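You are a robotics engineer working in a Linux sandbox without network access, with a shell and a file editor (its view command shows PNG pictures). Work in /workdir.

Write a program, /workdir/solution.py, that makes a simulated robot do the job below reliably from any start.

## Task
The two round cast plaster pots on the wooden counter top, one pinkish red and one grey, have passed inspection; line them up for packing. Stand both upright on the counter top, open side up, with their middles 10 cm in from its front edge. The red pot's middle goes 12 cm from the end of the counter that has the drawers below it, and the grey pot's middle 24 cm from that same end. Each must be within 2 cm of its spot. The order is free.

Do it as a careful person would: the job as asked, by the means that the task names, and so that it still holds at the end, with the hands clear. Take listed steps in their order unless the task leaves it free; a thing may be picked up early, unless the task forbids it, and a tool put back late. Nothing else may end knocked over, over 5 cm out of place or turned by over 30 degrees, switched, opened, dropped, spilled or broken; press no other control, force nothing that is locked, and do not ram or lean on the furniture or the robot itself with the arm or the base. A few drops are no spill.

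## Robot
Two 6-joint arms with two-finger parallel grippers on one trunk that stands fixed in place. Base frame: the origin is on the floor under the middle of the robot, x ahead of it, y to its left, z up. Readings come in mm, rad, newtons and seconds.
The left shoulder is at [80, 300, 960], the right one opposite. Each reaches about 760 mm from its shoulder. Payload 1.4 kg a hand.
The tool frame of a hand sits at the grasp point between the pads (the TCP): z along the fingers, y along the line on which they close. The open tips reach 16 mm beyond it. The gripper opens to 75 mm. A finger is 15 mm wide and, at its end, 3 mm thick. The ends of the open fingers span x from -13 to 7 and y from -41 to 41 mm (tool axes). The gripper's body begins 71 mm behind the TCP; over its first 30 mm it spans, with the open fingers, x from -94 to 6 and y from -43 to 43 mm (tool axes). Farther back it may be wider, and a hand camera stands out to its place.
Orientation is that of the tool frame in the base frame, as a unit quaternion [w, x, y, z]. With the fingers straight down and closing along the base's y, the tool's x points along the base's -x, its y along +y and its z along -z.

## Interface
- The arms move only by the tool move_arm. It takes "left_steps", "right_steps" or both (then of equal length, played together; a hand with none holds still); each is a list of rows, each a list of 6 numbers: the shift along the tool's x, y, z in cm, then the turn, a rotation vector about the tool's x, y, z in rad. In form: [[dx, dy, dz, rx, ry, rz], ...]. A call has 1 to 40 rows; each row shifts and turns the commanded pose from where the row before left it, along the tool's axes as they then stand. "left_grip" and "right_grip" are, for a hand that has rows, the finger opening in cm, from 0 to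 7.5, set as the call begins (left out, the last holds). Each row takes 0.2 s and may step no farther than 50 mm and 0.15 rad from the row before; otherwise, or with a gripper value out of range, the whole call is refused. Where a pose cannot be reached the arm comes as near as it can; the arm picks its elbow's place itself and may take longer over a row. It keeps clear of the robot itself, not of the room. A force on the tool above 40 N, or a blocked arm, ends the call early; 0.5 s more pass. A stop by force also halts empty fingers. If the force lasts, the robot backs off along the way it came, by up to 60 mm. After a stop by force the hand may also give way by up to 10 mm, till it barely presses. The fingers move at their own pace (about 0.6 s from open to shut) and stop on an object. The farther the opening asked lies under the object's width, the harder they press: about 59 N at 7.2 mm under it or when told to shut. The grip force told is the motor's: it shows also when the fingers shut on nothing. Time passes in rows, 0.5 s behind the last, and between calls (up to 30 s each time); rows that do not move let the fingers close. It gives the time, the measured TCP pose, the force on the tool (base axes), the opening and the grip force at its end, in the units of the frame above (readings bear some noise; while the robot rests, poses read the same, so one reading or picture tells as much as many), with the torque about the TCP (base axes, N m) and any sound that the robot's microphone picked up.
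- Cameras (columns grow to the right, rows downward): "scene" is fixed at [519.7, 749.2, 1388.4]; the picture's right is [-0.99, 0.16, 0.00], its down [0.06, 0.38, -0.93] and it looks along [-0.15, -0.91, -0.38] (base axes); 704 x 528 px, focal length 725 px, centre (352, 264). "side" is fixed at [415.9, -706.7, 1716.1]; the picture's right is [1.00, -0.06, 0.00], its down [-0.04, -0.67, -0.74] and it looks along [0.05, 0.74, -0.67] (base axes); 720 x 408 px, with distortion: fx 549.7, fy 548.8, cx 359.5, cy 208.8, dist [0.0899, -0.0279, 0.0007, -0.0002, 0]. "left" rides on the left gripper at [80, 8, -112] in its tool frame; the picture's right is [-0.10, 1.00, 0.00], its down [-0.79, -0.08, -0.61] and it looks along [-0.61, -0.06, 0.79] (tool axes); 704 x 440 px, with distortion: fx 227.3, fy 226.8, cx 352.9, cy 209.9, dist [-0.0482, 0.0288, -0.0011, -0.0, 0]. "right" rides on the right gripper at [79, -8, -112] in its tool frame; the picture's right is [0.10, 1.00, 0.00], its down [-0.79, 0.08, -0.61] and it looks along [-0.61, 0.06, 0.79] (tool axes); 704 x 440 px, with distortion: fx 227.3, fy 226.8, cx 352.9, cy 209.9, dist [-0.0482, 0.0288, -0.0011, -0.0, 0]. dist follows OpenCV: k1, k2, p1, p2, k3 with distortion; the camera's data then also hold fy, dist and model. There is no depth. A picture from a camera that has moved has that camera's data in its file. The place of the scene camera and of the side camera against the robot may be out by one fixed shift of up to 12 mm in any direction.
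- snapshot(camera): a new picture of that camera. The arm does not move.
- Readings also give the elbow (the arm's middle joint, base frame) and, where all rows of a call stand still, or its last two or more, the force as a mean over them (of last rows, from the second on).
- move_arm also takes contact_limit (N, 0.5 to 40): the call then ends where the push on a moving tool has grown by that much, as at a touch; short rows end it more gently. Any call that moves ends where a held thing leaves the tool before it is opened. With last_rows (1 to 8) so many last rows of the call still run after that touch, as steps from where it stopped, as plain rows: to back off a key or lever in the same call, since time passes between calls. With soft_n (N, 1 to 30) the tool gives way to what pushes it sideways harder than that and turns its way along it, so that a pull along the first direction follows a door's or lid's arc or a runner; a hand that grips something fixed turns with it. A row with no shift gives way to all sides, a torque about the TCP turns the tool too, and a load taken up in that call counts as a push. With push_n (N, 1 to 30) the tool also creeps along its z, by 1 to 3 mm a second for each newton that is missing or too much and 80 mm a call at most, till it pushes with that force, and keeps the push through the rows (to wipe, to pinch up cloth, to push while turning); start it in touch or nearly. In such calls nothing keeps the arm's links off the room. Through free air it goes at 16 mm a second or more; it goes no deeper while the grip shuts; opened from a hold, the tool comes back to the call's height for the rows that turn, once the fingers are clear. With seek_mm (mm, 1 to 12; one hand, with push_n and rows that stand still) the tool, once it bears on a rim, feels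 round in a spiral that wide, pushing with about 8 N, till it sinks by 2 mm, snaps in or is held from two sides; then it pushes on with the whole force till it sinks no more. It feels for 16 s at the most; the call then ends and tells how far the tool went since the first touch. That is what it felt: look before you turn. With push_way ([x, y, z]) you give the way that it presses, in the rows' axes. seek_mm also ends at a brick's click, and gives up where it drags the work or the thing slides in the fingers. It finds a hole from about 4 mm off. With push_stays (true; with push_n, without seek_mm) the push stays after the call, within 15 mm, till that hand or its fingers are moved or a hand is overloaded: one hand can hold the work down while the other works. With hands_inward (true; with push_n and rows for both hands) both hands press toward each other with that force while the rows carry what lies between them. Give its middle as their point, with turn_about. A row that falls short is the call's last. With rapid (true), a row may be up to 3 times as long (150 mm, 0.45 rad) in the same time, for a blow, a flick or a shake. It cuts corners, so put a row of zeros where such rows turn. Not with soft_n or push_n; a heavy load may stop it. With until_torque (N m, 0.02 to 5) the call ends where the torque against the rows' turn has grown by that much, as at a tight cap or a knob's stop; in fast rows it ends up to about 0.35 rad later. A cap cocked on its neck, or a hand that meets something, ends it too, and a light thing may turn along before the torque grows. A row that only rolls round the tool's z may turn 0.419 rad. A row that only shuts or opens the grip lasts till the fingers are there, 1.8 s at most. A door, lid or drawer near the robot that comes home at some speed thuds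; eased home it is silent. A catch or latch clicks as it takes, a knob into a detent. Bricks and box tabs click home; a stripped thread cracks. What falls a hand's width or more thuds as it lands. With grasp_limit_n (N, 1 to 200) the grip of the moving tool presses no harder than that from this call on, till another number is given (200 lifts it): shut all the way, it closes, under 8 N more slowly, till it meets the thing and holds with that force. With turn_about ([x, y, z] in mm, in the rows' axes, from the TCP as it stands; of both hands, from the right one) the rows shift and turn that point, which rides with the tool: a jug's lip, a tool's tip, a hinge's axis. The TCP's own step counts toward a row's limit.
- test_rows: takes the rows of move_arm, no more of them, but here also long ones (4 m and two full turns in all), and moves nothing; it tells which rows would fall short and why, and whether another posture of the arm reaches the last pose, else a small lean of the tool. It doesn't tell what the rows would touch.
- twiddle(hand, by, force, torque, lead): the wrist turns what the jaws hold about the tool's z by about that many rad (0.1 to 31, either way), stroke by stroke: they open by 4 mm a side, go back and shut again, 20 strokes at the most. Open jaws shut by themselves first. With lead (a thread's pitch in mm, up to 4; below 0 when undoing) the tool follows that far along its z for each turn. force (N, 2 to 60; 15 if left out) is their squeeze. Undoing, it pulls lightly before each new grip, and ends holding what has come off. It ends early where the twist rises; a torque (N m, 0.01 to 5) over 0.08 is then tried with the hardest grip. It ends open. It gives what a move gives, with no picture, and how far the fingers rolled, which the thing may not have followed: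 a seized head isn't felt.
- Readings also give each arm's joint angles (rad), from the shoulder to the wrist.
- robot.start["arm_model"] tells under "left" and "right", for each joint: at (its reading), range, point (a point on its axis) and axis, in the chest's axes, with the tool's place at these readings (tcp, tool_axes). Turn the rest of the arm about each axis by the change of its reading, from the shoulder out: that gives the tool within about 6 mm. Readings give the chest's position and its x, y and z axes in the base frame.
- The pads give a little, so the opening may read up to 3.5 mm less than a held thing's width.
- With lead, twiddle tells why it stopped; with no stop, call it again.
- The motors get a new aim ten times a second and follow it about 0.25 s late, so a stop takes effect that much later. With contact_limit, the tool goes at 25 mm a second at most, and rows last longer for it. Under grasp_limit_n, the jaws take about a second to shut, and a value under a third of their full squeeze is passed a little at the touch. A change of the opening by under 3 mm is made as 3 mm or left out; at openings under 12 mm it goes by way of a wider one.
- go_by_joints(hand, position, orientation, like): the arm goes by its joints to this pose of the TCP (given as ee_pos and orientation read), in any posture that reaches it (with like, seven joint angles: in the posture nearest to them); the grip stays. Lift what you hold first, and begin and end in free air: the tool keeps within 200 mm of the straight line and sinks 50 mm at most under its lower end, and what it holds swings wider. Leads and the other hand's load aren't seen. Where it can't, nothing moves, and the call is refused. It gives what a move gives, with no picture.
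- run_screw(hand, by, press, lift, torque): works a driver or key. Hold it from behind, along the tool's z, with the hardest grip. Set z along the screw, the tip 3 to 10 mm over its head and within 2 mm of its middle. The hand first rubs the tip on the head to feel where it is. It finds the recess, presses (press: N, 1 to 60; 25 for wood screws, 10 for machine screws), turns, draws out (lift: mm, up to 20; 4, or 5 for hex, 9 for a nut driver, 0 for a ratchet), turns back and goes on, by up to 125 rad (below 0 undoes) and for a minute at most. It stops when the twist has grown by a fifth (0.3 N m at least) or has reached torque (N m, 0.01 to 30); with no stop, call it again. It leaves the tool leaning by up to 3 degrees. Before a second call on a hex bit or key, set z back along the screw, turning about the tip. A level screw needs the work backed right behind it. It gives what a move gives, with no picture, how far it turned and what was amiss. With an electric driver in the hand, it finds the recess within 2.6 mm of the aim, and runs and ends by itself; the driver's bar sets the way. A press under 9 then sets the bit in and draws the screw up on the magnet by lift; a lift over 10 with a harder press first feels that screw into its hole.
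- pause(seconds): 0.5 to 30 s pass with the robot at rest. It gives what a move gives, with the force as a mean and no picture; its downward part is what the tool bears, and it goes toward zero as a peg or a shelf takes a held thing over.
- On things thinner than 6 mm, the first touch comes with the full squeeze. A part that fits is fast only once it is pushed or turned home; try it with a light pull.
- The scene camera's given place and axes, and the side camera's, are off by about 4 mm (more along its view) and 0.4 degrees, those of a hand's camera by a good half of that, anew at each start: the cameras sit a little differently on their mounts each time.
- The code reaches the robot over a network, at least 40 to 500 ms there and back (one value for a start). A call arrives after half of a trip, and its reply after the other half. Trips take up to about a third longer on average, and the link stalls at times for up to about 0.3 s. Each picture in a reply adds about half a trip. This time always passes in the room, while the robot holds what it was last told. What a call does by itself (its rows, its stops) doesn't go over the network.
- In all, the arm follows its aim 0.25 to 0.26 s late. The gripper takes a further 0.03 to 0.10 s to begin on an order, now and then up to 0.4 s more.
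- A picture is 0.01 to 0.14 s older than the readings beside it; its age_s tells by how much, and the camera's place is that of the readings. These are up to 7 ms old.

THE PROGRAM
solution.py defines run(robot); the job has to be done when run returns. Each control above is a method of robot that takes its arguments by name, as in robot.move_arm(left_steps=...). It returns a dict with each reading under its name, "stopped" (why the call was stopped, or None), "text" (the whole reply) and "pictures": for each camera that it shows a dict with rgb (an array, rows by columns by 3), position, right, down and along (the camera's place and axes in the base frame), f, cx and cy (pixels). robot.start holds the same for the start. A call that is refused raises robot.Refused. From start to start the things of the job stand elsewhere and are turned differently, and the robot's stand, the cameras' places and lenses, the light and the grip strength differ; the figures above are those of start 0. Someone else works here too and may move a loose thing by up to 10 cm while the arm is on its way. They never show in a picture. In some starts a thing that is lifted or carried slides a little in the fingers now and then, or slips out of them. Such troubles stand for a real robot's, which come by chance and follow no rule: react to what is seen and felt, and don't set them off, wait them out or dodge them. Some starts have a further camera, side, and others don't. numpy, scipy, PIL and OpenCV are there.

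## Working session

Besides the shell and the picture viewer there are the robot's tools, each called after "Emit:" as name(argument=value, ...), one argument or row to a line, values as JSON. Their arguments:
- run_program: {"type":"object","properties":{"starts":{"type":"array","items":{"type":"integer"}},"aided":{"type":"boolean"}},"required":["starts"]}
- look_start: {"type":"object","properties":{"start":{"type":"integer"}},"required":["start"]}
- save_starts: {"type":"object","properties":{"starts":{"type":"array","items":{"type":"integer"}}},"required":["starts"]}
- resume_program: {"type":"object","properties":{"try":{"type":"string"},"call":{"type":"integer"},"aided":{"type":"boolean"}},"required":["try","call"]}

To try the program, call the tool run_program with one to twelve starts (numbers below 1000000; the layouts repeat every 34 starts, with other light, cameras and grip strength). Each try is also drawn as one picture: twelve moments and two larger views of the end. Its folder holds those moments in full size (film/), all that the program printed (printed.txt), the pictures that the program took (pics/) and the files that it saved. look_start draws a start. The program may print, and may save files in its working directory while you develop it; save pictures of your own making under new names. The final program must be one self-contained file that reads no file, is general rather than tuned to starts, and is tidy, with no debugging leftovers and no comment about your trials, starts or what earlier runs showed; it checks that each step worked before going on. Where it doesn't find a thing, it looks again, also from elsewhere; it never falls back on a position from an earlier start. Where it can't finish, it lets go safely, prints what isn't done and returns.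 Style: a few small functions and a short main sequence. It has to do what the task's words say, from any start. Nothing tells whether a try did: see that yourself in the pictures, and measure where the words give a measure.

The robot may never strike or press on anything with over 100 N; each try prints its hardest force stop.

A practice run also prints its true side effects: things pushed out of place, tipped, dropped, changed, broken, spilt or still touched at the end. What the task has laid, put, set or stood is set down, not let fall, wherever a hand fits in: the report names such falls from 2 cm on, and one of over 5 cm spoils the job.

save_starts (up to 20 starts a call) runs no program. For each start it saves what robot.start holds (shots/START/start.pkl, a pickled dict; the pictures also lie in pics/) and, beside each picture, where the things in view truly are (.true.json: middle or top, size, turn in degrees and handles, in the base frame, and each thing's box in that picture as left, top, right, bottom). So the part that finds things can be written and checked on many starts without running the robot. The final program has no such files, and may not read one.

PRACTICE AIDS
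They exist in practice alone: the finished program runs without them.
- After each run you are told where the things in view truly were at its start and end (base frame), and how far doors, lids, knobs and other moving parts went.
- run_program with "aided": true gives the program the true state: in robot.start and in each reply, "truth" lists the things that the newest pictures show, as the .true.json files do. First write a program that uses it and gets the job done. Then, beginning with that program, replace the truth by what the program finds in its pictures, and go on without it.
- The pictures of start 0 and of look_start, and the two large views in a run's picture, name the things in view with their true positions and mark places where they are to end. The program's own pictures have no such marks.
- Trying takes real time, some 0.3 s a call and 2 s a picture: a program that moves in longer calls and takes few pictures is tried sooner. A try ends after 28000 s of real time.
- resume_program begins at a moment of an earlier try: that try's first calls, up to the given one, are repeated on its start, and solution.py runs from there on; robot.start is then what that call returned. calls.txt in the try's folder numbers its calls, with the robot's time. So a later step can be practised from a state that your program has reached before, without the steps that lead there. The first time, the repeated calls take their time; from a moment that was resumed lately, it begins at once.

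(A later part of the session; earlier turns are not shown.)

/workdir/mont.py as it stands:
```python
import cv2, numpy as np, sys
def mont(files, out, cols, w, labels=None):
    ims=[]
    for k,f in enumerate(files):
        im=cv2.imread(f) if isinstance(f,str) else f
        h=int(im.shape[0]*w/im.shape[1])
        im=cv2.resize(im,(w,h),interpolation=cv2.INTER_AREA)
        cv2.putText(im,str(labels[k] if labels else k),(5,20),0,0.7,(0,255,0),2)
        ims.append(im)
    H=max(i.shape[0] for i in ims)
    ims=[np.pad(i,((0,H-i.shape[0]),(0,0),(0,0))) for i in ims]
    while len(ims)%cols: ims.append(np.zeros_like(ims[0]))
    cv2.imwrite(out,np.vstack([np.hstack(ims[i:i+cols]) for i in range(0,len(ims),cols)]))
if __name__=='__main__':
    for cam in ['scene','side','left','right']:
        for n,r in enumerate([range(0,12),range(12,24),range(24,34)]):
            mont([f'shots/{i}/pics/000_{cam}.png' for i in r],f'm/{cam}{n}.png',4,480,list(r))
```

View /workdir/m/scene0.png

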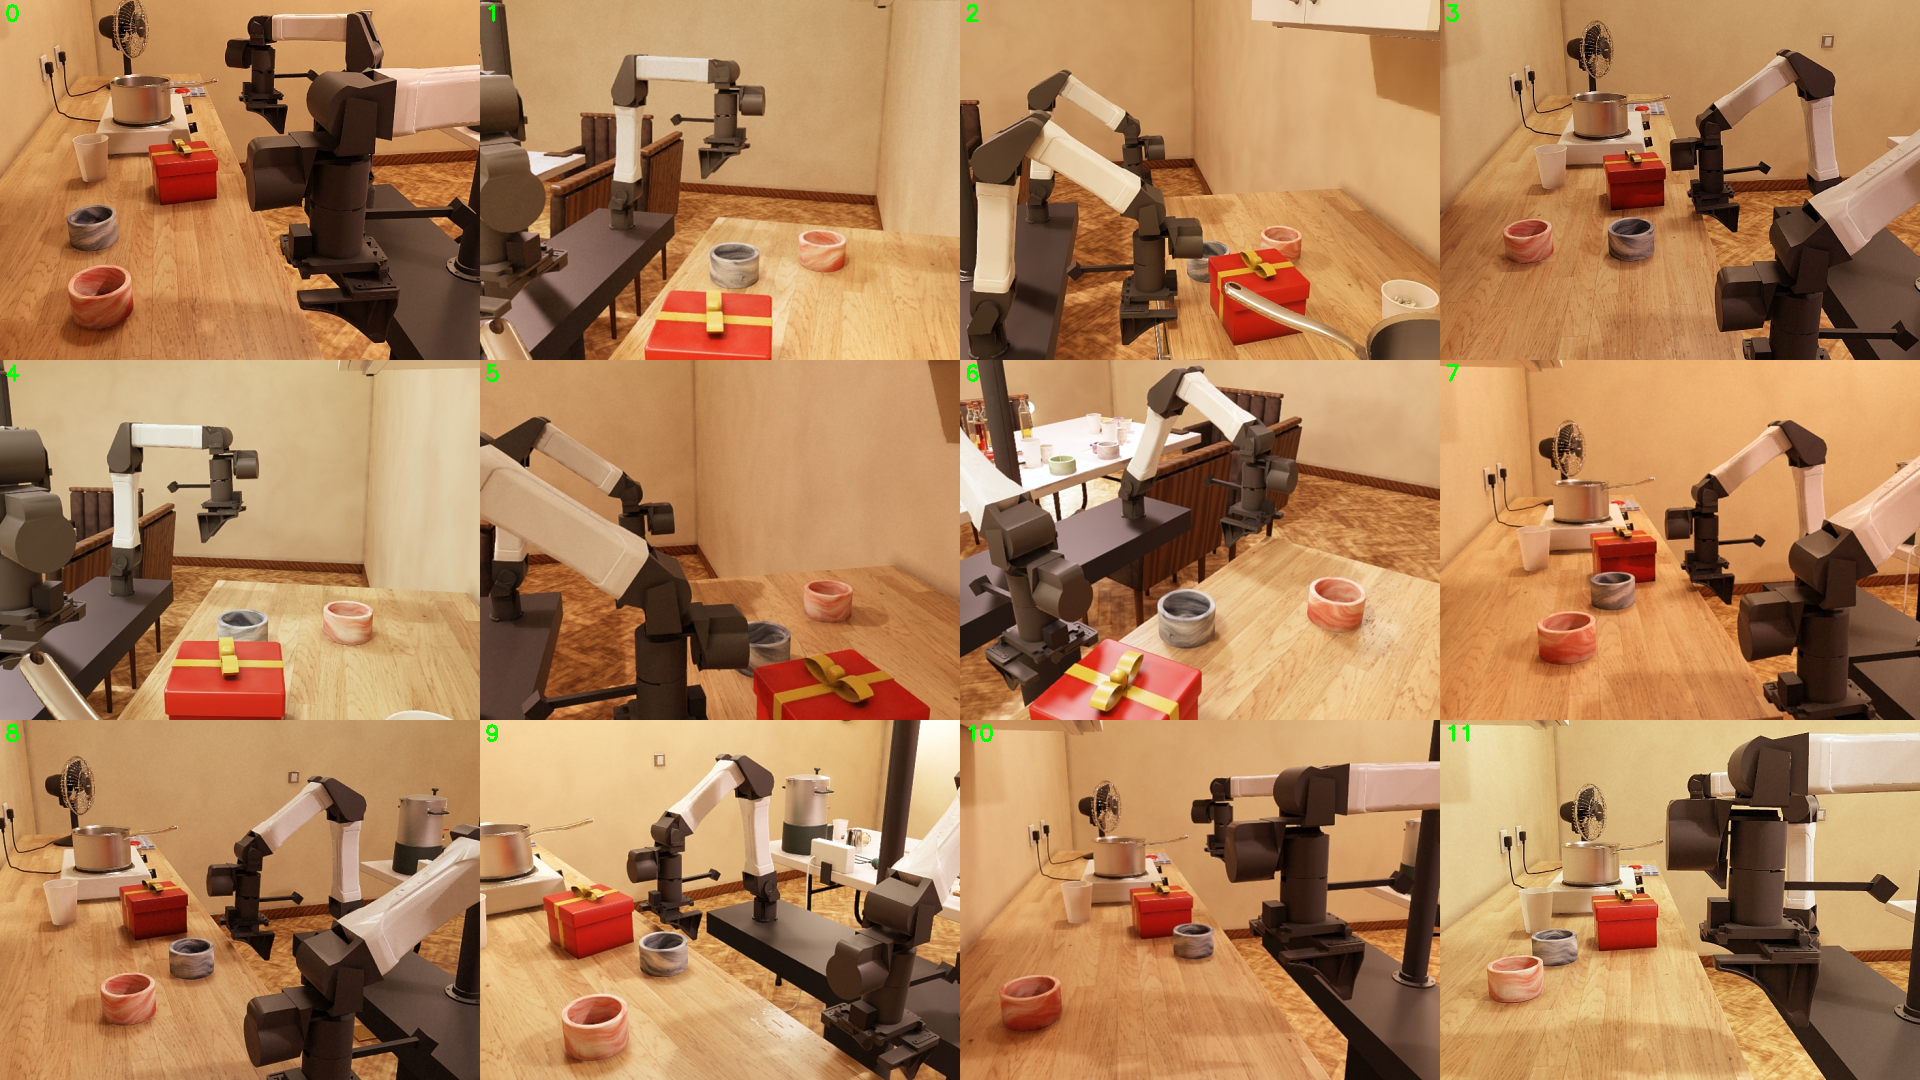

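View /workdir/m/side0.png

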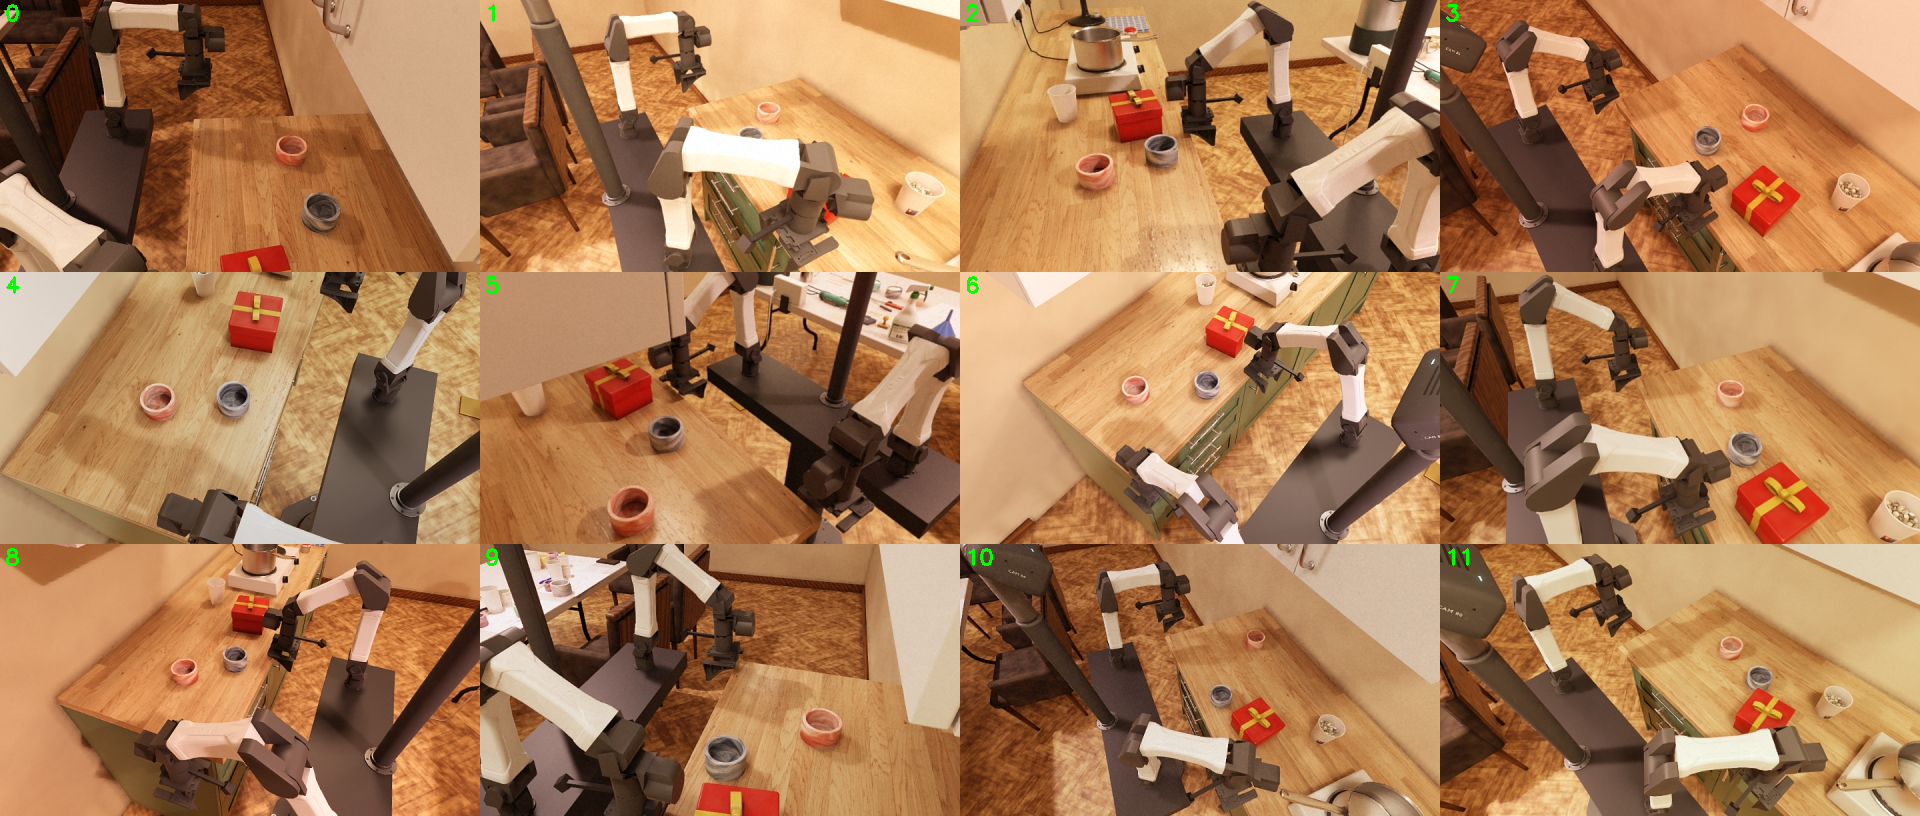

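View /workdir/m/scene1.png

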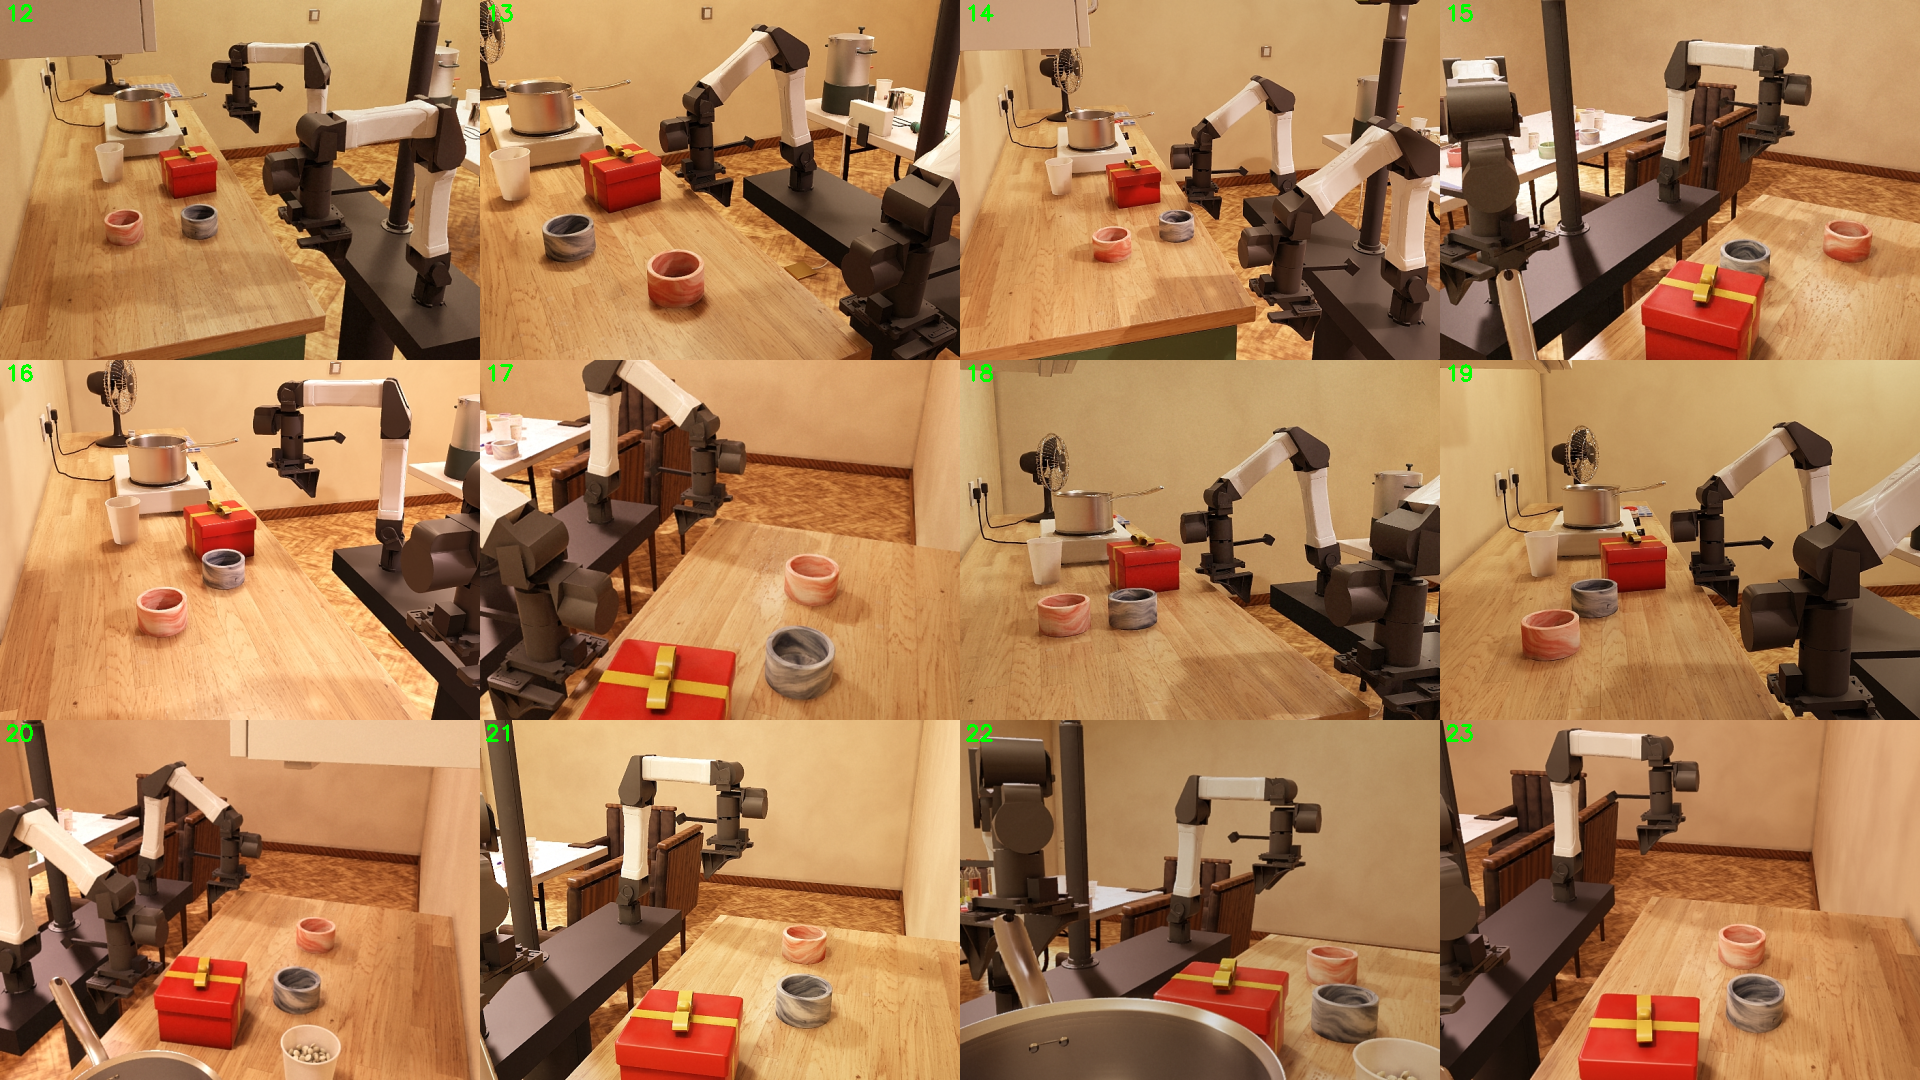

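View /workdir/m/left0.png

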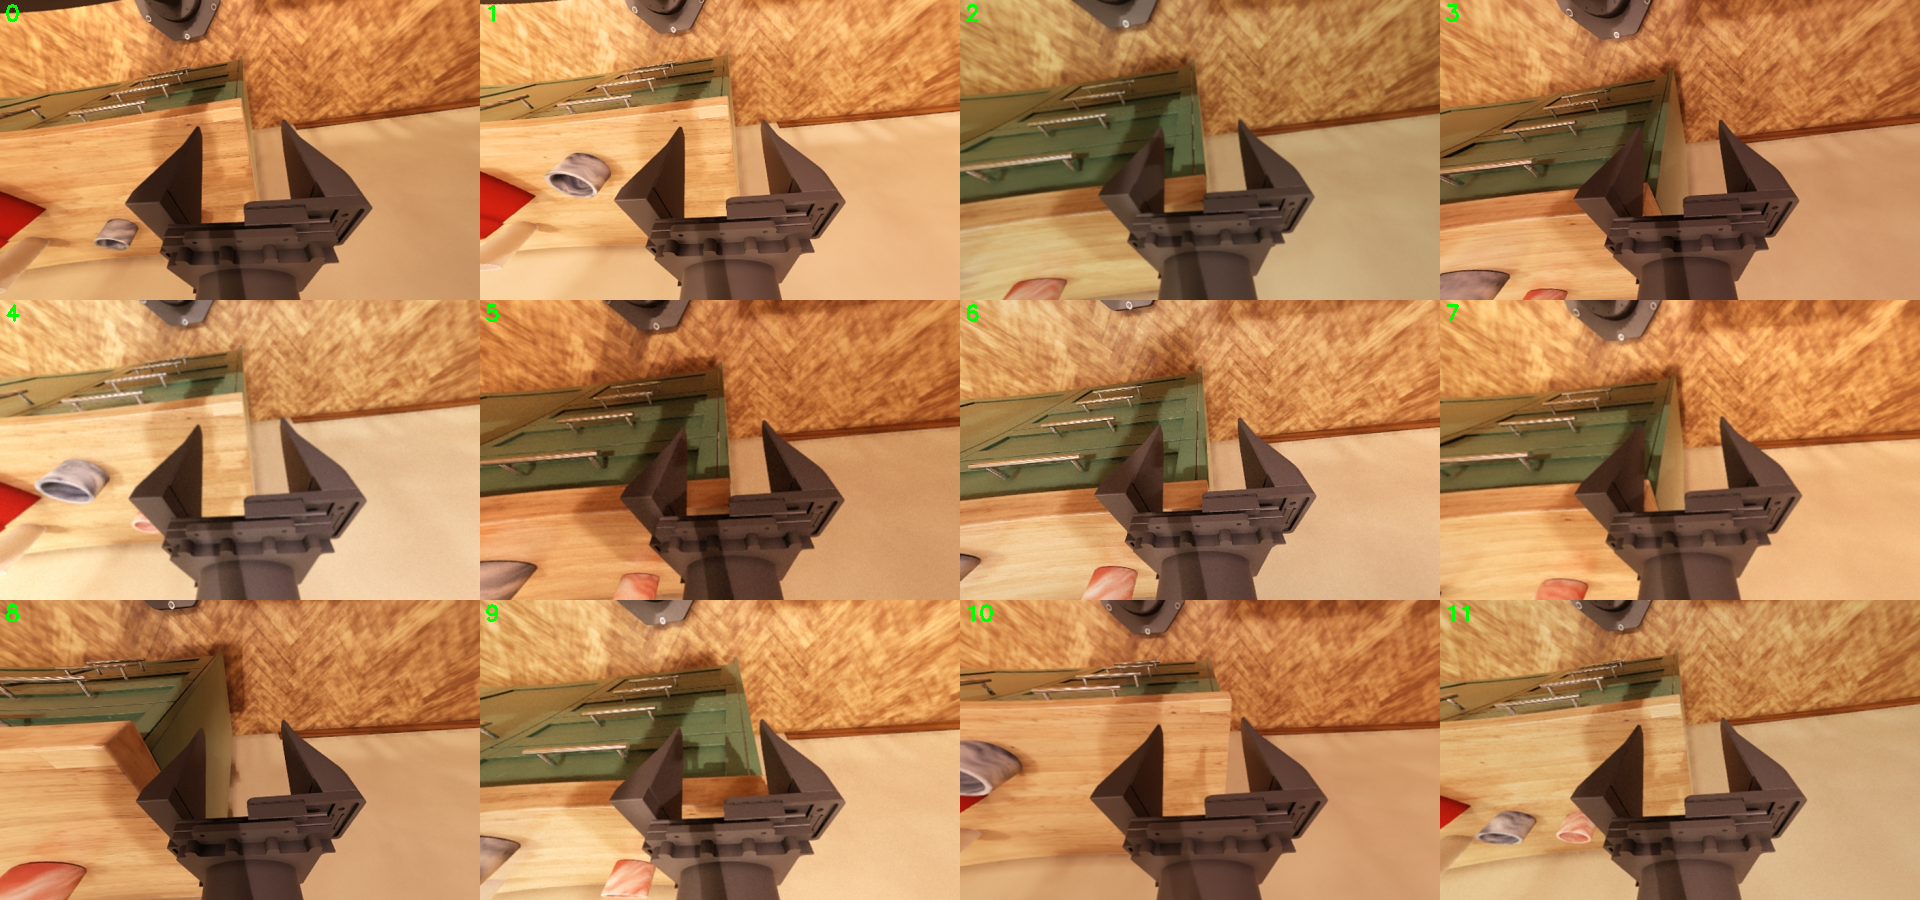

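```bash
cd /workdir; python3 -c "
import pickle, numpy as np
np.set_printoptions(suppress=True, precision=3, linewidth=200)
for i in range(0,34,2):
    s=pickle.load(open(f'shots/{i}/start.pkl','rb'))
    p=s['pictures']
    print(i, s['left_orientation'], s['left_joint angles'], [(k,p[k]['rgb'].shape[:2],p[k]['f'],'dist' in p[k]) for k in ('scene','side','left','right')])
"
```

```text
0 [0.003, 0.001, 1.0, 0.004] [-0.003, 0.084, 0.0, 1.525, 1.527, 1.578, -0.005] [('scene', (528, 704), 725.3, False), ('side', (408, 720), 549.7, True), ('left', (440, 704), 227.3, True), ('right', (440, 704), 227.3, True)]
2 [0.001, 0.004, 1.0, 0.005] [0.005, 0.136, 0.0, 2.061, 0.942, 1.581, -0.003] [('scene', (528, 704), 725.3, False), ('side', (408, 720), 549.7, True), ('left', (440, 704), 227.3, True), ('right', (440, 704), 227.3, True)]
4 [0.0, 0.002, 1.0, -0.004] [0.0, 0.082, 0.0, 1.527, 1.531, 1.564, -0.003] [('scene', (528, 704), 725.3, False), ('side', (408, 720), 549.7, True), ('left', (440, 704), 227.3, True), ('right', (440, 704), 227.3, True)]
6 [0.001, 0.005, 1.0, 0.004] [0.005, 0.464, 0.0, 1.623, 1.051, 1.578, -0.005] [('scene', (528, 704), 725.3, False), ('side', (408, 720), 549.7, True), ('left', (440, 704), 227.3, True), ('right', (440, 704), 227.3, True)]
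8 [0.003, 0.0, 1.0, -0.003] [-0.005, 0.464, 0.0, 1.627, 1.044, 1.566, -0.005] [('scene', (528, 704), 725.3, False), ('side', (408, 720), 411.0, True), ('left', (440, 704), 227.3, True), ('right', (440, 704), 227.3, True)]
10 [0.029, 0.0, 1.0, 0.003] [-0.005, 0.079, 0.0, 1.52, 1.485, 1.576, -0.005] [('scene', (528, 704), 635.3, False), ('side', (408, 720), 343.7, True), ('left', (440, 704), 227.3, True), ('right', (440, 704), 227.3, True)]
12 [0.001, 0.0, 1.0, 0.002] [-0.005, 0.086, 0.0, 1.525, 1.529, 1.574, -0.003] [('scene', (528, 704), 725.3, False), ('side', (408, 720), 549.7, True), ('left', (440, 704), 227.3, True), ('right', (440, 704), 227.3, True)]
14 [-0.004, 0.004, 1.0, -0.003] [0.003, 0.131, 0.0, 2.053, 0.967, 1.564, -0.003] [('scene', (528, 704), 725.3, False), ('side', (408, 720), 549.7, True), ('left', (440, 704), 227.3, True), ('right', (440, 704), 227.3, True)]
16 [0.001, 0.001, 1.0, 0.002] [-0.005, 0.084, 0.0, 1.525, 1.529, 1.574, -0.005] [('scene', (528, 704), 725.3, False), ('side', (408, 720), 549.7, True), ('left', (440, 704), 227.3, True), ('right', (440, 704), 227.3, True)]
18 [-0.001, 0.002, 1.0, -0.003] [0.0, 0.14, 0.0, 2.066, 0.937, 1.566, -0.005] [('scene', (528, 704), 725.3, False), ('side', (408, 720), 549.7, True), ('left', (440, 704), 227.3, True), ('right', (440, 704), 227.3, True)]
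20 [0.003, 0.004, 1.0, -0.003] [0.005, 0.138, 0.0, 2.065, 0.932, 1.566, -0.003] [('scene', (528, 704), 725.3, False), ('side', (408, 720), 403.4, True), ('left', (440, 704), 227.3, True), ('right', (440, 704), 227.3, True)]
22 [0.003, 0.005, 1.0, 0.004] [0.005, 0.084, 0.0, 1.525, 1.529, 1.578, -0.005] [('scene', (528, 704), 725.3, False), ('side', (408, 720), 549.7, True), ('left', (440, 704), 227.3, True), ('right', (440, 704), 227.3, True)]
24 [0.0, 0.004, 1.0, 0.004] [0.005, 0.084, 0.0, 1.525, 1.532, 1.578, -0.005] [('scene', (528, 704), 725.3, False), ('side', (408, 720), 549.7, True), ('left', (440, 704), 227.3, True), ('right', (440, 704), 227.3, True)]
26 [0.0, 0.005, 1.0, 0.003] [0.005, 0.084, 0.0, 1.527, 1.531, 1.576, -0.005] [('scene', (528, 704), 725.3, False), ('side', (408, 720), 399.7, True), ('left', (440, 704), 227.3, True), ('right', (440, 704), 227.3, True)]
28 [0.002, 0.002, 1.0, 0.003] [-0.002, 0.084, 0.0, 1.525, 1.531, 1.576, -0.005] [('scene', (528, 704), 725.3, False), ('side', (408, 720), 549.7, True), ('left', (440, 704), 227.3, True), ('right', (440, 704), 227.3, True)]
30 [0.004, 0.005, 1.0, -0.003] [0.005, 0.138, 0.0, 2.061, 0.934, 1.566, -0.005] [('scene', (528, 704), 725.3, False), ('side', (408, 720), 549.7, True), ('left', (440, 704), 227.3, True), ('right', (440, 704), 227.3, True)]
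32 [0.004, 0.004, 1.0, 0.004] [0.003, 0.464, 0.0, 1.625, 1.044, 1.578, -0.005] [('scene', (528, 704), 725.3, False), ('side', (408, 720), 549.7, True), ('left', (440, 704), 227.3, True), ('right', (440, 704), 227.3, True)]
```

```bash
cd /workdir; cat > lib.py <<'E'
import cv2, numpy as np, json, pickle
from scipy.spatial.transform import Rotation as Rot
np.set_printoptions(suppress=True, precision=2, linewidth=200)
def load(path):
    d=json.load(open(path+'.json')); d={k:(np.array(v,float) if isinstance(v,list) else v) for k,v in d.items()}
    d['rgb']=cv2.imread(path+'.png')[:,:,::-1].copy(); return d
def KD(p):
    return np.array([[p['f'],0,p['cx']],[0,p.get('fy',p['f']),p['cy']],[0,0,1.]]), np.array(p.get('dist',np.zeros(5)),float)
def proj(p,P,R=None,t=None):
    K,D=KD(p)
    if R is None: R=np.array([p['right'],p['down'],p['along']]).T; t=p['position']
    c=(np.asarray(P,float).reshape(-1,3)-t)@R
    ok=(c[:,2]>1)&(np.hypot(c[:,0],c[:,1])<2.1*c[:,2])
    uv=cv2.projectPoints(c,np.zeros(3),np.zeros(3),K,D)[0].reshape(-1,2)
    uv[~ok]=np.nan
    return uv
def circle(c,r,n=60):
    a=np.linspace(0,2*np.pi,n); return np.array(c)+np.c_[r*np.cos(a),r*np.sin(a),0*a]
def dots(im,uv,col,s=1):
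    for u in uv:
        if np.isfinite(u).all() and abs(u).max()<5000: cv2.circle(im,(int(round(u[0]*s*16)),int(round(u[1]*s*16))),12,col,-1,cv2.LINE_AA,4)
def truth(i):
    t=json.load(open(f'/workdir/shots/{i%34}/pics/000_scene.true.json'))['things']
    pots=[x['centre'] for x in t if 'pot' in x['name']]; box=[x for x in t if x['name']=='gift box'][0]['centre']
    return dict(red=np.array(pots[0]),grey=np.array(pots[1]),box=np.array(box),corner=np.array([box[0]-160,box[1]+650,910.]))
def overlay(p,T,R=None,t=None,s=1):
    im=cv2.resize(p['rgb'][:,:,::-1],None,fx=s,fy=s,interpolation=cv2.INTER_CUBIC)
    c=T['corner']; l=np.linspace(0,1,60)[:,None]
    for P in (c+l*[620,0,0],c+l*[0,-900,0],c+l*[0,-900,0]+[0,0,-40],c+l*[0,-900,0]+[620,0,0]): dots(im,proj(p,P,R,t),(255,0,0),s)
    for k in ('red','grey'):
        for dz in (-27,27): dots(im,proj(p,circle(T[k]+[0,0,dz],46,40),R,t),(0,255,0),s)
    return im
E
python3 -c "
from lib import *
from mont import mont
ims=[overlay(load(f'shots/{i}/pics/000_{c}'),truth(i)) for i,c in [(0,'left'),(1,'left'),(11,'left'),(0,'right'),(4,'side'),(12,'scene')]]
mont(ims,'m/o.png',2,800)
print(set(x['yaw'] for i in range(34) for x in json.load(open(f'shots/{i}/pics/000_scene.true.json'))['things'] if 'gift' in x['name']))
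"
cat > solution.py <<'E'
import numpy as np, pickle
from scipy.spatial.transform import Rotation as Rot
np.set_printoptions(suppress=True, precision=2, linewidth=200)
DOWN=np.diag([-1.,1,-1])
def ori(yaw,pitch):
    return Rot.from_euler('ZY',[yaw,-pitch],degrees=True).as_matrix()@DOWN
def read(r,h):
    w,x,y,z=r[h+'_orientation']; return np.array(r[h+'_ee_pos']),Rot.from_quat([x,y,z,w]).as_matrix()
def rows(a,b,step=30,turn=.1):
    (p,R),(q,S)=a,b
    w=Rot.from_matrix(R.T@S).as_rotvec(); n=int(max(1,np.ceil(np.linalg.norm(q-p)/step),np.ceil(np.linalg.norm(w)/turn)))
    out=[]
    for k in range(n):
        Rk=R@Rot.from_rotvec(w*k/n).as_matrix()
        out.append([*(Rk.T@(q-p)/n/10),*(w/n)])
    return [[float(v) for v in r] for r in out]
def run(robot):
    cmd={h:read(robot.start,h) for h in ('left','right')}
    log=[]
    def go(h,p,R,**k):
        p=np.array(p,float)
        r=robot.move_arm(**{h+'_steps':rows(cmd[h],(p,R))},**k); cmd[h]=(p,R)
        m,M=read(r,h)
        print(h,p,'err',m-p,np.degrees(Rot.from_matrix(M@R.T).as_rotvec()),r['stopped'],r[h+'_ft_force'],r['clock'],list(r['pictures']))
        log.append((h,p,R,{k:v for k,v in r.items() if k!='pictures'}))
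        return r
    def snap(c):
        r=robot.snapshot(camera=c); log.append((c,None,None,r)); return r
    for h in cmd:
        p,R=cmd[h]; r=go(h,[p[0],p[1],1120],R)
    print(r['text'])
    for h,s in (('left',1),('right',-1)):
        for p,yaw,pitch in [((350,250,1200),0,20),((400,200,1250),-15,30),((450,150,1150),-20,20),((450,150,1100),-20,0),((560,120,1060),-20,45),((640,60,1060),-22,58),((450,150,1100),-20,45),((350,280,1150),0,20)]:
            go(h,[p[0],p[1]*s,p[2]],ori(yaw*s,pitch)); r=snap(h)
            if pitch==58: snap('scene'); snap('side')
    print(r['text'])
    pickle.dump(log,open('log.pkl','wb'))
E
```

```text
{-82.0}
```

View /workdir/m/o.png

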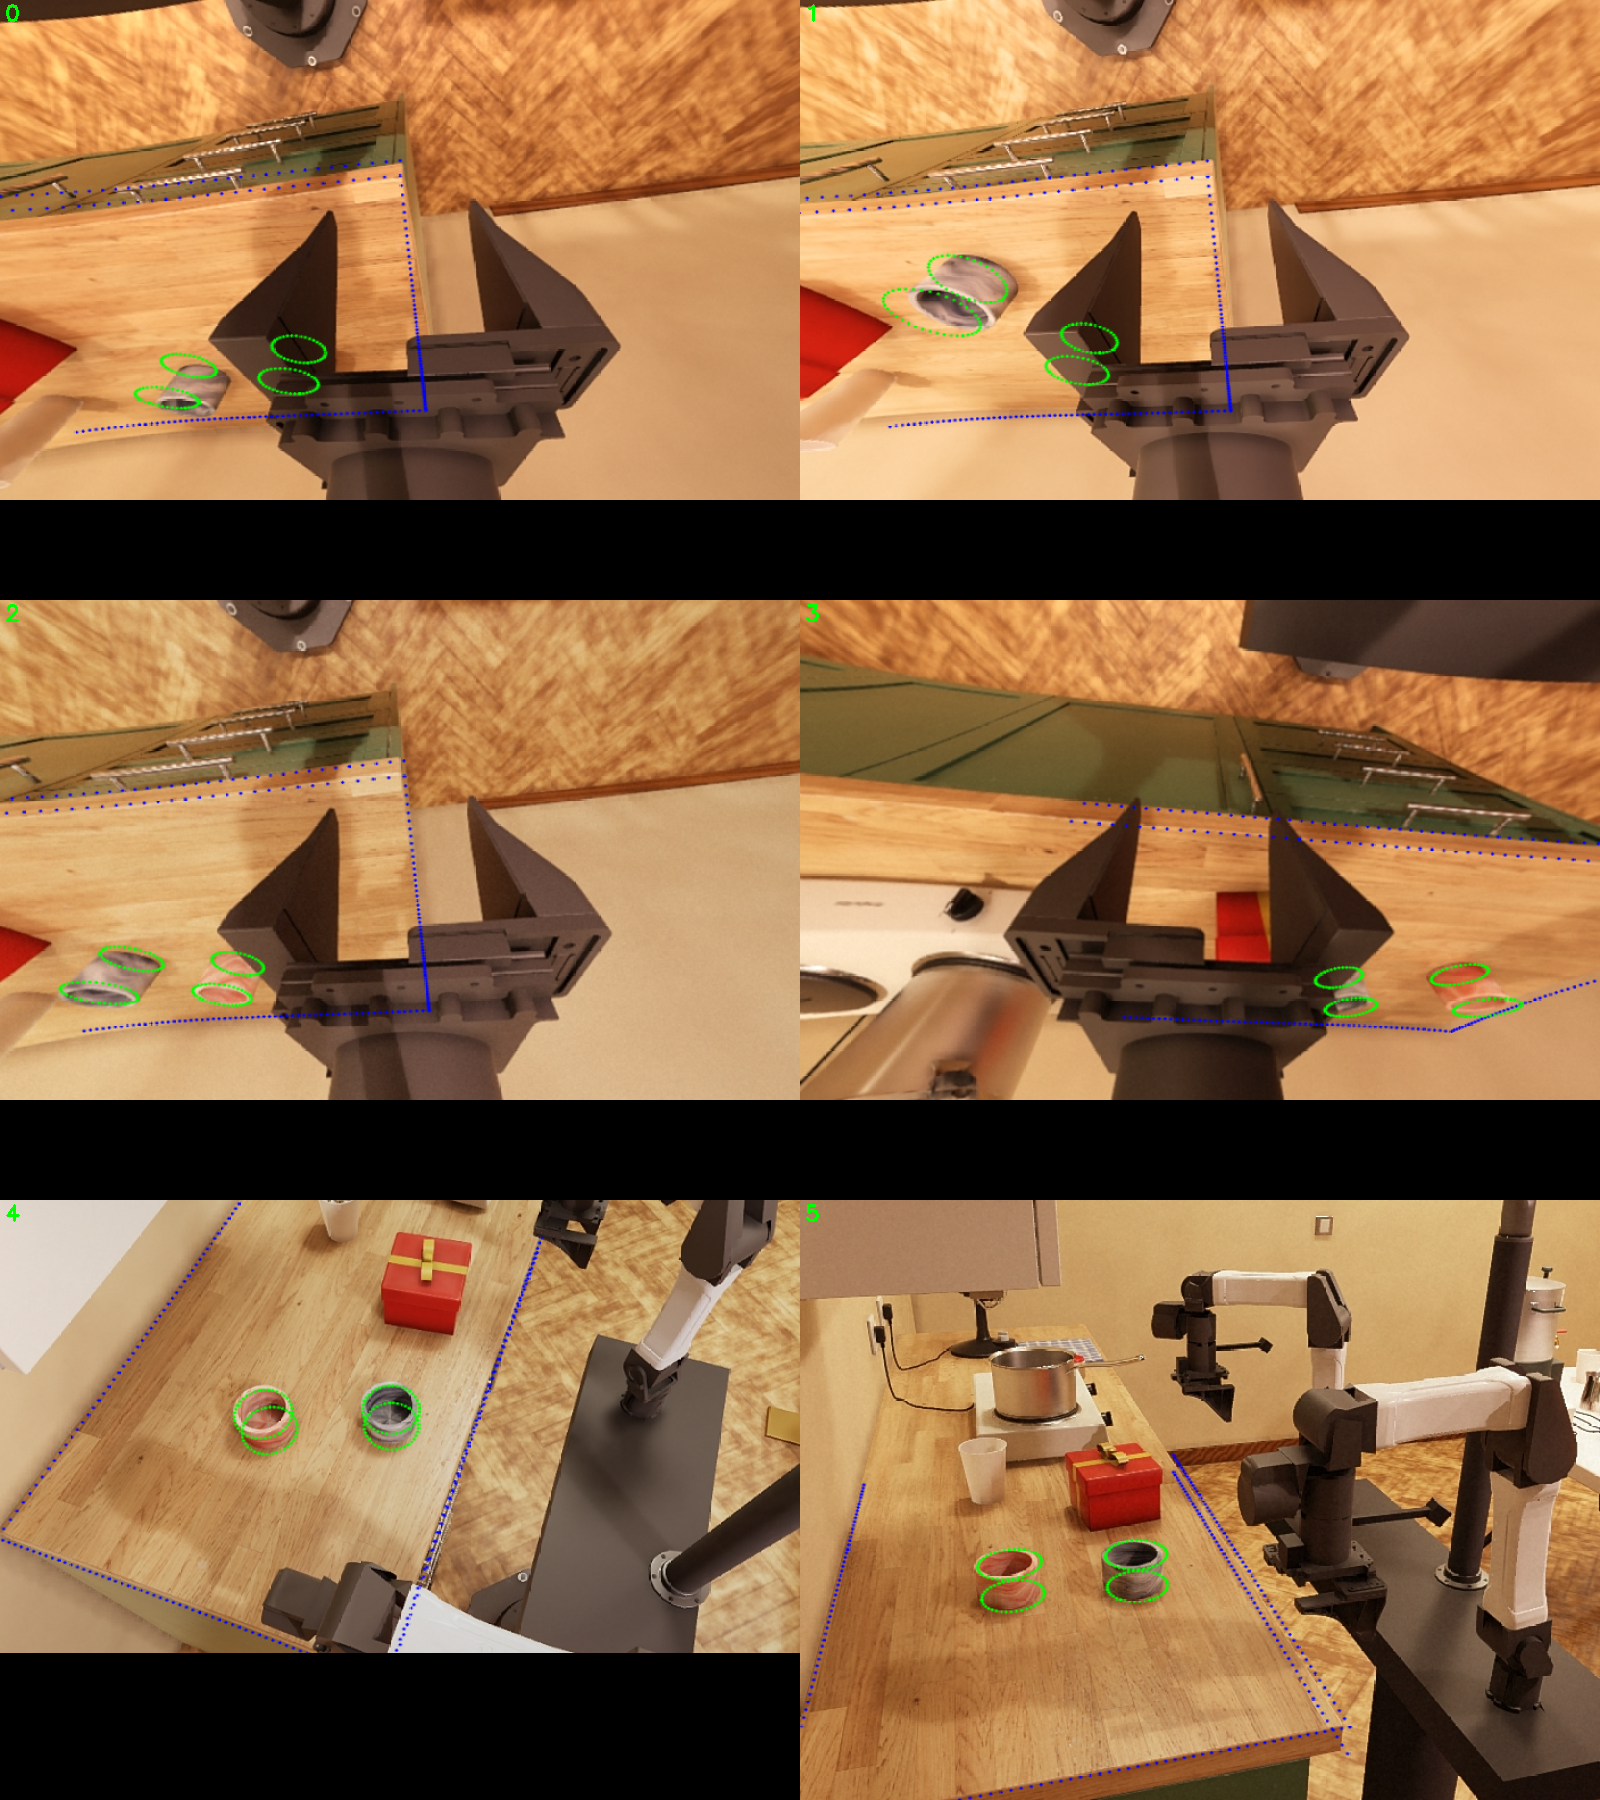

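Emit:
run_program(
  starts=[0,3],
  aided=true,
)

```text
start 0: the program ran to its end; ended at 40 s after 38 calls; force stops 0; side effects: none; picture: runs/003_start0/film.png
truly, at the start (base frame, mm): candle pot middle [636.0, 90.0, 937.0], turned 27.0 degrees; candle pot middle [674.0, -140.0, 937.0], turned 6.0 degrees; box lid middle [490.0, -350.0, 1007.0], turned -82.0 degrees; gift box middle [490.0, -350.0, 958.0], turned -82.0 degrees; left hot plate heat dial middle [443.0, -735.0, 953.0], turned to 210.0 degrees (shut 210.0, open 0.0); saucepan middle [523.0, -688.0, 1062.0], turned 145.0 degrees
truly, at the end (base frame, mm): candle pot middle [657.0, 80.0, 937.0], turned 29.0 degrees; candle pot middle [682.0, -137.0, 937.0], turned 6.0 degrees; box lid middle [490.0, -350.0, 1007.0], turned -82.0 degrees; gift box middle [490.0, -350.0, 958.0], turned -82.0 degrees
truly, parts that move: left hot plate heat dial turns from 210 (shut) to 0 (open) degrees: 210 at the start, 210 to 210 on the way, 210 at the end; top stock counter drawer slides from 0 (shut) to 475 (open) mm: 0 at the start, 0 to 0 on the way, 0 at the end; second stock counter drawer slides from 0 (shut) to 475 (open) mm: 0 at the start, 0 to 0 on the way, 0 at the end
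_orientation: [0.002, 0.0, 1.0, 0.004]
left_ft_force: [-0.7, 0.4, -2.0]
left_torque: [0.05, -0.03, -0.03]
left_grip_width: 75.0
left_finger_force: 0.0
left_joint angles: [-0.003, 0.084, 0.0, 1.525, 1.529, 1.578, -0.005]
left_elbow: [102.0, 300.1, 1222.9]
right_ee_pos: [236.9, -461.9, 1034.5]
right_orientation: [0.0, 0.003, 1.0, -0.002]
right_ft_force: [-0.1, 0.5, -0.6]
right_torque: [-0.01, 0.0, 0.0]
right_grip_width: 75.0
right_finger_force: 0.0
right_joint angles: [-0.632, 0.024, 0.0, 1.585, 1.531, 1.573, -0.627]
right_elbow: [81.2, -315.9, 1224.0]
right hand out of reach, approached as far as the arm can: row 1 (row 1: joint 4 at its end (1 is at the shoulder); short by 28.0 mm and 0.0 rad)
right joints allow a turn about the tool's z of: [2.443, -1.047]
chest position: [0.1, -0.0, 960.0]
chest axes: [[1.0, 0.0, 0.0], [0.0, 1.0, 0.0], [0.0, 0.0, 1.0]]
left [ 350.  250. 1200.] err [  0.1   0.3 -87.6] [-0.34  0.3  -0.06] None [3.3, 0.9, 2.9] 3.5 []
left [ 400.  200. 1250.] err [ -31.6   32.2 -117.4] [0.54 5.61 9.95] None [3.3, -1.7, 4.1] 5.1 []
left [ 450.  150. 1150.] err [ -34.    42.3 -119.2] [0.57 4.97 9.8 ] None [-5.0, 2.6, -2.5] 7.3 []
left [ 450.  150. 1100.] err [ -38.9   40.4 -110.2] [-0.75  0.37  9.45] None [3.1, -1.0, 1.6] 9.3 []
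left [ 560.  120. 1060.] err [ -36.2   57.6 -118.5] [-0.92  1.79  9.43] None [5.9, -2.1, 0.5] 12.1 []
left [ 640.   60. 1060.] err [ -31.9   77.4 -115.9] [-0.77  1.9   9.57] None [-7.9, 2.6, -0.9] 14.1 []
left [ 450.  150. 1100.] err [ -36.    40.2 -113.5] [-0.83  0.78  9.42] None [3.3, -1.2, 1.8] 17.8 []
left [ 350.  280. 1150.] err [ -57.2   23.6 -116.1] [-0.48  1.28  9.35] None [-3.4, -1.9, -4.8] 20.2 []
right [ 350. -250. 1200.] err [ -1.6  -0.5 -86.5] [ 0.19 -0.04  0.27] None [-4.4, -1.4, -5.0] 23.1 []
right [ 400. -200. 1250.] err [ -27.5  -27.2 -113.3] [-0.56  4.62 -8.09] None [-2.7, -0.6, -3.0] 24.9 []
right [ 450. -150. 1150.] err [ -28.1  -34.  -112.5] [-0.48  3.89 -7.95] None [-1.2, 0.2, 1.5] 27.1 []
right [ 450. -150. 1100.] err [ -31.7  -33.2 -100.1] [ 1.16 -2.59 -7.82] None [3.0, 1.4, 1.7] 29.2 []
right [ 560. -120. 1060.] err [ -29.4  -43.9 -106.5] [ 1.15 -0.66 -7.15] None [5.4, 1.7, 1.0] 32.0 []
right [ 640.  -60. 1060.] err [-25.3 -60.5 -98.1] [ 1.17 -0.8  -7.92] None [-6.8, -3.3, -1.5] 34.1 []
right [ 450. -150. 1100.] err [ -28.2  -32.  -104.1] [ 1.15 -2.17 -7.13] None [4.4, 1.2, 1.5] 37.6 []
right [ 350. -280. 1150.] err [ -49.9  -17.  -114.1] [ 1.13 -1.02 -7.72] None [1.0, 2.2, -2.8] 40.0 []
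taken

start 3: the program ran to its end; ended at 39 s after 38 calls; force stops 1, the hardest at 40 N; side effects: none; picture: runs/003_start3/film.png
truly, at the start (base frame, mm): candle pot middle [750.0, -127.0, 937.0], turned 61.0 degrees; candle pot middle [547.0, -116.0, 937.0], turned 166.0 degrees; gift box middle [540.0, -400.0, 958.0], turned -82.0 degrees; box lid middle [540.0, -400.0, 1007.0], turned -82.0 degrees; top stock counter drawer middle [627.0, -79.0, 778.0], slid to 0.0 (shut 0.0, open 475.0)
truly, at the end (base frame, mm): candle pot middle [750.0, -127.0, 937.0], turned 61.0 degrees; candle pot middle [567.0, -107.0, 937.0], turned 172.0 degrees; box lid middle [540.0, -400.0, 1007.0], turned -82.0 degrees; gift box middle [540.0, -400.0, 958.0], turned -82.0 degrees
truly, parts that move: top stock counter drawer slides from 0 (shut) to 475 (open) mm: 0 at the start, 0 to 0 on the way, 0 at the end; second stock counter drawer slides from 0 (shut) to 475 (open) mm: 0 at the start, 0 to 0 on the way, 0 at the end
.079, 0.0, 1.525, 1.531, 1.576, -0.005]
left_elbow: [101.0, 300.1, 1222.9]
right_ee_pos: [310.8, -300.7, 1034.7]
right_orientation: [0.014, 0.001, 1.0, 0.003]
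right_ft_force: [-2.4, -0.6, -3.4]
right_torque: [0.05, -0.1, 0.04]
right_grip_width: 75.0
right_finger_force: 0.2
right_joint angles: [-0.005, 0.08, 0.0, 1.518, 1.515, 1.566, -0.003]
right_elbow: [101.0, -300.0, 1223.0]
right hand out of reach, approached as far as the arm can: row 6 (row 6: joint 4 at its end (1 is at the shoulder); short by 26.0 mm and 0.0 rad)
right joints allow a turn about the tool's z of: [2.094, -2.094]
chest position: [-0.0, -0.0, 960.0]
chest axes: [[1.0, 0.0, 0.0], [0.0, 1.0, 0.0], [0.0, 0.0, 1.0]]
left [ 350.  250. 1200.] err [  0.1   0.6 -87.9] [-0.28  0.19 -0.4 ] None [-4.5, 2.1, -5.4] 5.4 []
left [ 400.  200. 1250.] err [ -25.9   26.9 -112.6] [0.47 4.38 7.84] None [-3.6, 1.5, -4.2] 7.1 []
left [ 450.  150. 1150.] err [ -27.5   34.3 -111.5] [0.21 3.69 7.9 ] None [-2.5, 1.4, -0.2] 9.1 []
left [ 450.  150. 1100.] err [ -30.9   33.  -101. ] [-1.23 -2.35  7.82] None [-2.6, 0.5, 0.3] 11.0 []
left [ 560.  120. 1060.] err [ -28.1   44.8 -106.4] [-1.16 -0.87  7.41] None [-1.1, 0.5, -0.8] 13.9 []
left [ 640.   60. 1060.] err [-23.5  58.7 -95.8] [-1.43 -1.17  7.55] None [-9.3, 3.6, -0.8] 15.8 []
left [ 450.  150. 1100.] err [ -28.    31.5 -103.5] [-1.64 -2.09  7.42] None [5.2, -2.3, 2.1] 19.2 []
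left [ 350.  280. 1150.] err [ -49.    18.2 -114.7] [-1.24 -1.24  7.7 ] None [-1.5, -0.7, -2.0] 21.6 []
right [ 350. -250. 1200.] err [  4.9   0.4 -86.4] [ 0.32 -1.09  0.17] None [-0.8, -1.3, -2.4] 23.6 []
right [ 400. -200. 1250.] err [ -35.7  -37.6 -122.1] [ -0.32   5.64 -11.67] None [-3.8, -1.8, -4.2] 25.1 []
right [ 450. -150. 1150.] err [ -41.6  -51.1 -125.9] [ -0.99   6.32 -11.45] None [-0.6, -1.9, 2.3] 27.2 []
right [ 450. -150. 1100.] err [ -36.9  -45.6 -125.2] [  0.54   0.91 -11.17] None [-3.0, -0.8, -2.1] 29.1 []
right [ 560. -120. 1060.] err [ -61.7  -68.4 -121.9] [-0.23  6.35 -9.8 ] None [2.6, 1.8, 2.1] 32.0 []
right [ 640.  -60. 1060.] err [-115.  -121.7 -119.2] [ -2.65  14.34 -11.67] stopped in row 3 (right hand): the force on the tool passed its limit at 40 N (the readings are from after the stop); the commanded pose is now the measured one [1.5, 0.5, 0.0] 33.5 []
right [ 450. -150. 1100.] err [-112.4  -79.1  -71.6] [ -2.98  14.59 -11.71] None [4.0, -0.4, 2.2] 36.9 []
right [ 350. -280. 1150.] err [-84.2 -16.5 -67.8] [-1.43  5.51 -4.44] None [-0.9, 0.3, -1.2] 38.8 []
taken
```

```bash
cd /workdir; ls runs/003_start0 runs/003_start0/pics runs/003_start0/film; cat runs/003_start0/calls.txt | head -20; head -8 runs/003_start0/printed.txt; python3 -c "
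from mont import mont
import glob
f=sorted(glob.glob('runs/003_start0/pics/*.png'))[4:]
mont(f,'m/o.png',4,500,[x.split('/')[-1] for x in f])"
```

```text
runs/003_start0:
calls.txt
film
film.png
log.pkl
pics
printed.txt
solution.py

runs/003_start0/film:
00_0s.png
01_5s.png
02_12s.png
03_12s.png
04_15s.png
05_20s.png
06_25s.png
07_32s.png
08_35s.png
09_35s.png
10_40s.png
11_40s.png

runs/003_start0/pics:
000_left.json
000_left.png
000_right.json
000_right.png
000_scene.json
000_scene.png
000_side.json
000_side.png
004_left.json
004_left.png
007_left.json
007_left.png
009_left.json
009_left.png
011_left.json
011_left.png
014_left.json
014_left.png
016_left.json
016_left.png
017_scene.json
017_scene.png
018_side.json
018_side.png
020_left.json
020_left.png
023_left.json
023_left.png
025_right.json
025_right.png
027_right.json
027_right.png
030_right.json
030_right.png
032_right.json
032_right.png
035_right.json
035_right.png
037_right.json
037_right.png
038_scene.json
038_scene.png
039_side.json
039_side.png
041_right.json
041_right.png
044_right.json
044_right.png
1 0.9 s move_arm
2 1.9 s move_arm
3 3.5 s move_arm
4 3.7 s snapshot
5 5.1 s move_arm
6 5.4 s snapshot
7 7.3 s move_arm
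8 7.6 s snapshot
9 9.3 s move_arm
10 9.6 s snapshot
11 12.1 s move_arm
12 12.4 s snapshot
13 14.1 s move_arm
14 14.4 s snapshot
15 14.8 s snapshot
16 15.2 s snapshot
17 17.8 s move_arm
18 18.0 s snapshot
19 20.2 s move_arm
20 20.4 s snapshot
left [ 306.3  302.2 1120. ] err [ -0.2   0.3 -86.6] [-0.    0.11  0.12] None [-1.3, 0.1, -0.4] 0.9 []
right [ 237.1 -462.1 1120. ] err [ -0.2   0.2 -85.5] [ 0.    0.11 -0.  ] None [-0.1, 0.5, -0.6] 1.9 []
clock: 1.9
left_ee_pos: [306.1, 302.5, 1033.4]
left_orientation: [0.002, 0.0, 1.0, 0.004]
left_ft_force: [-0.7, 0.4, -2.0]
left_torque: [0.05, -0.03, -0.03]
left_grip_width: 75.0
```

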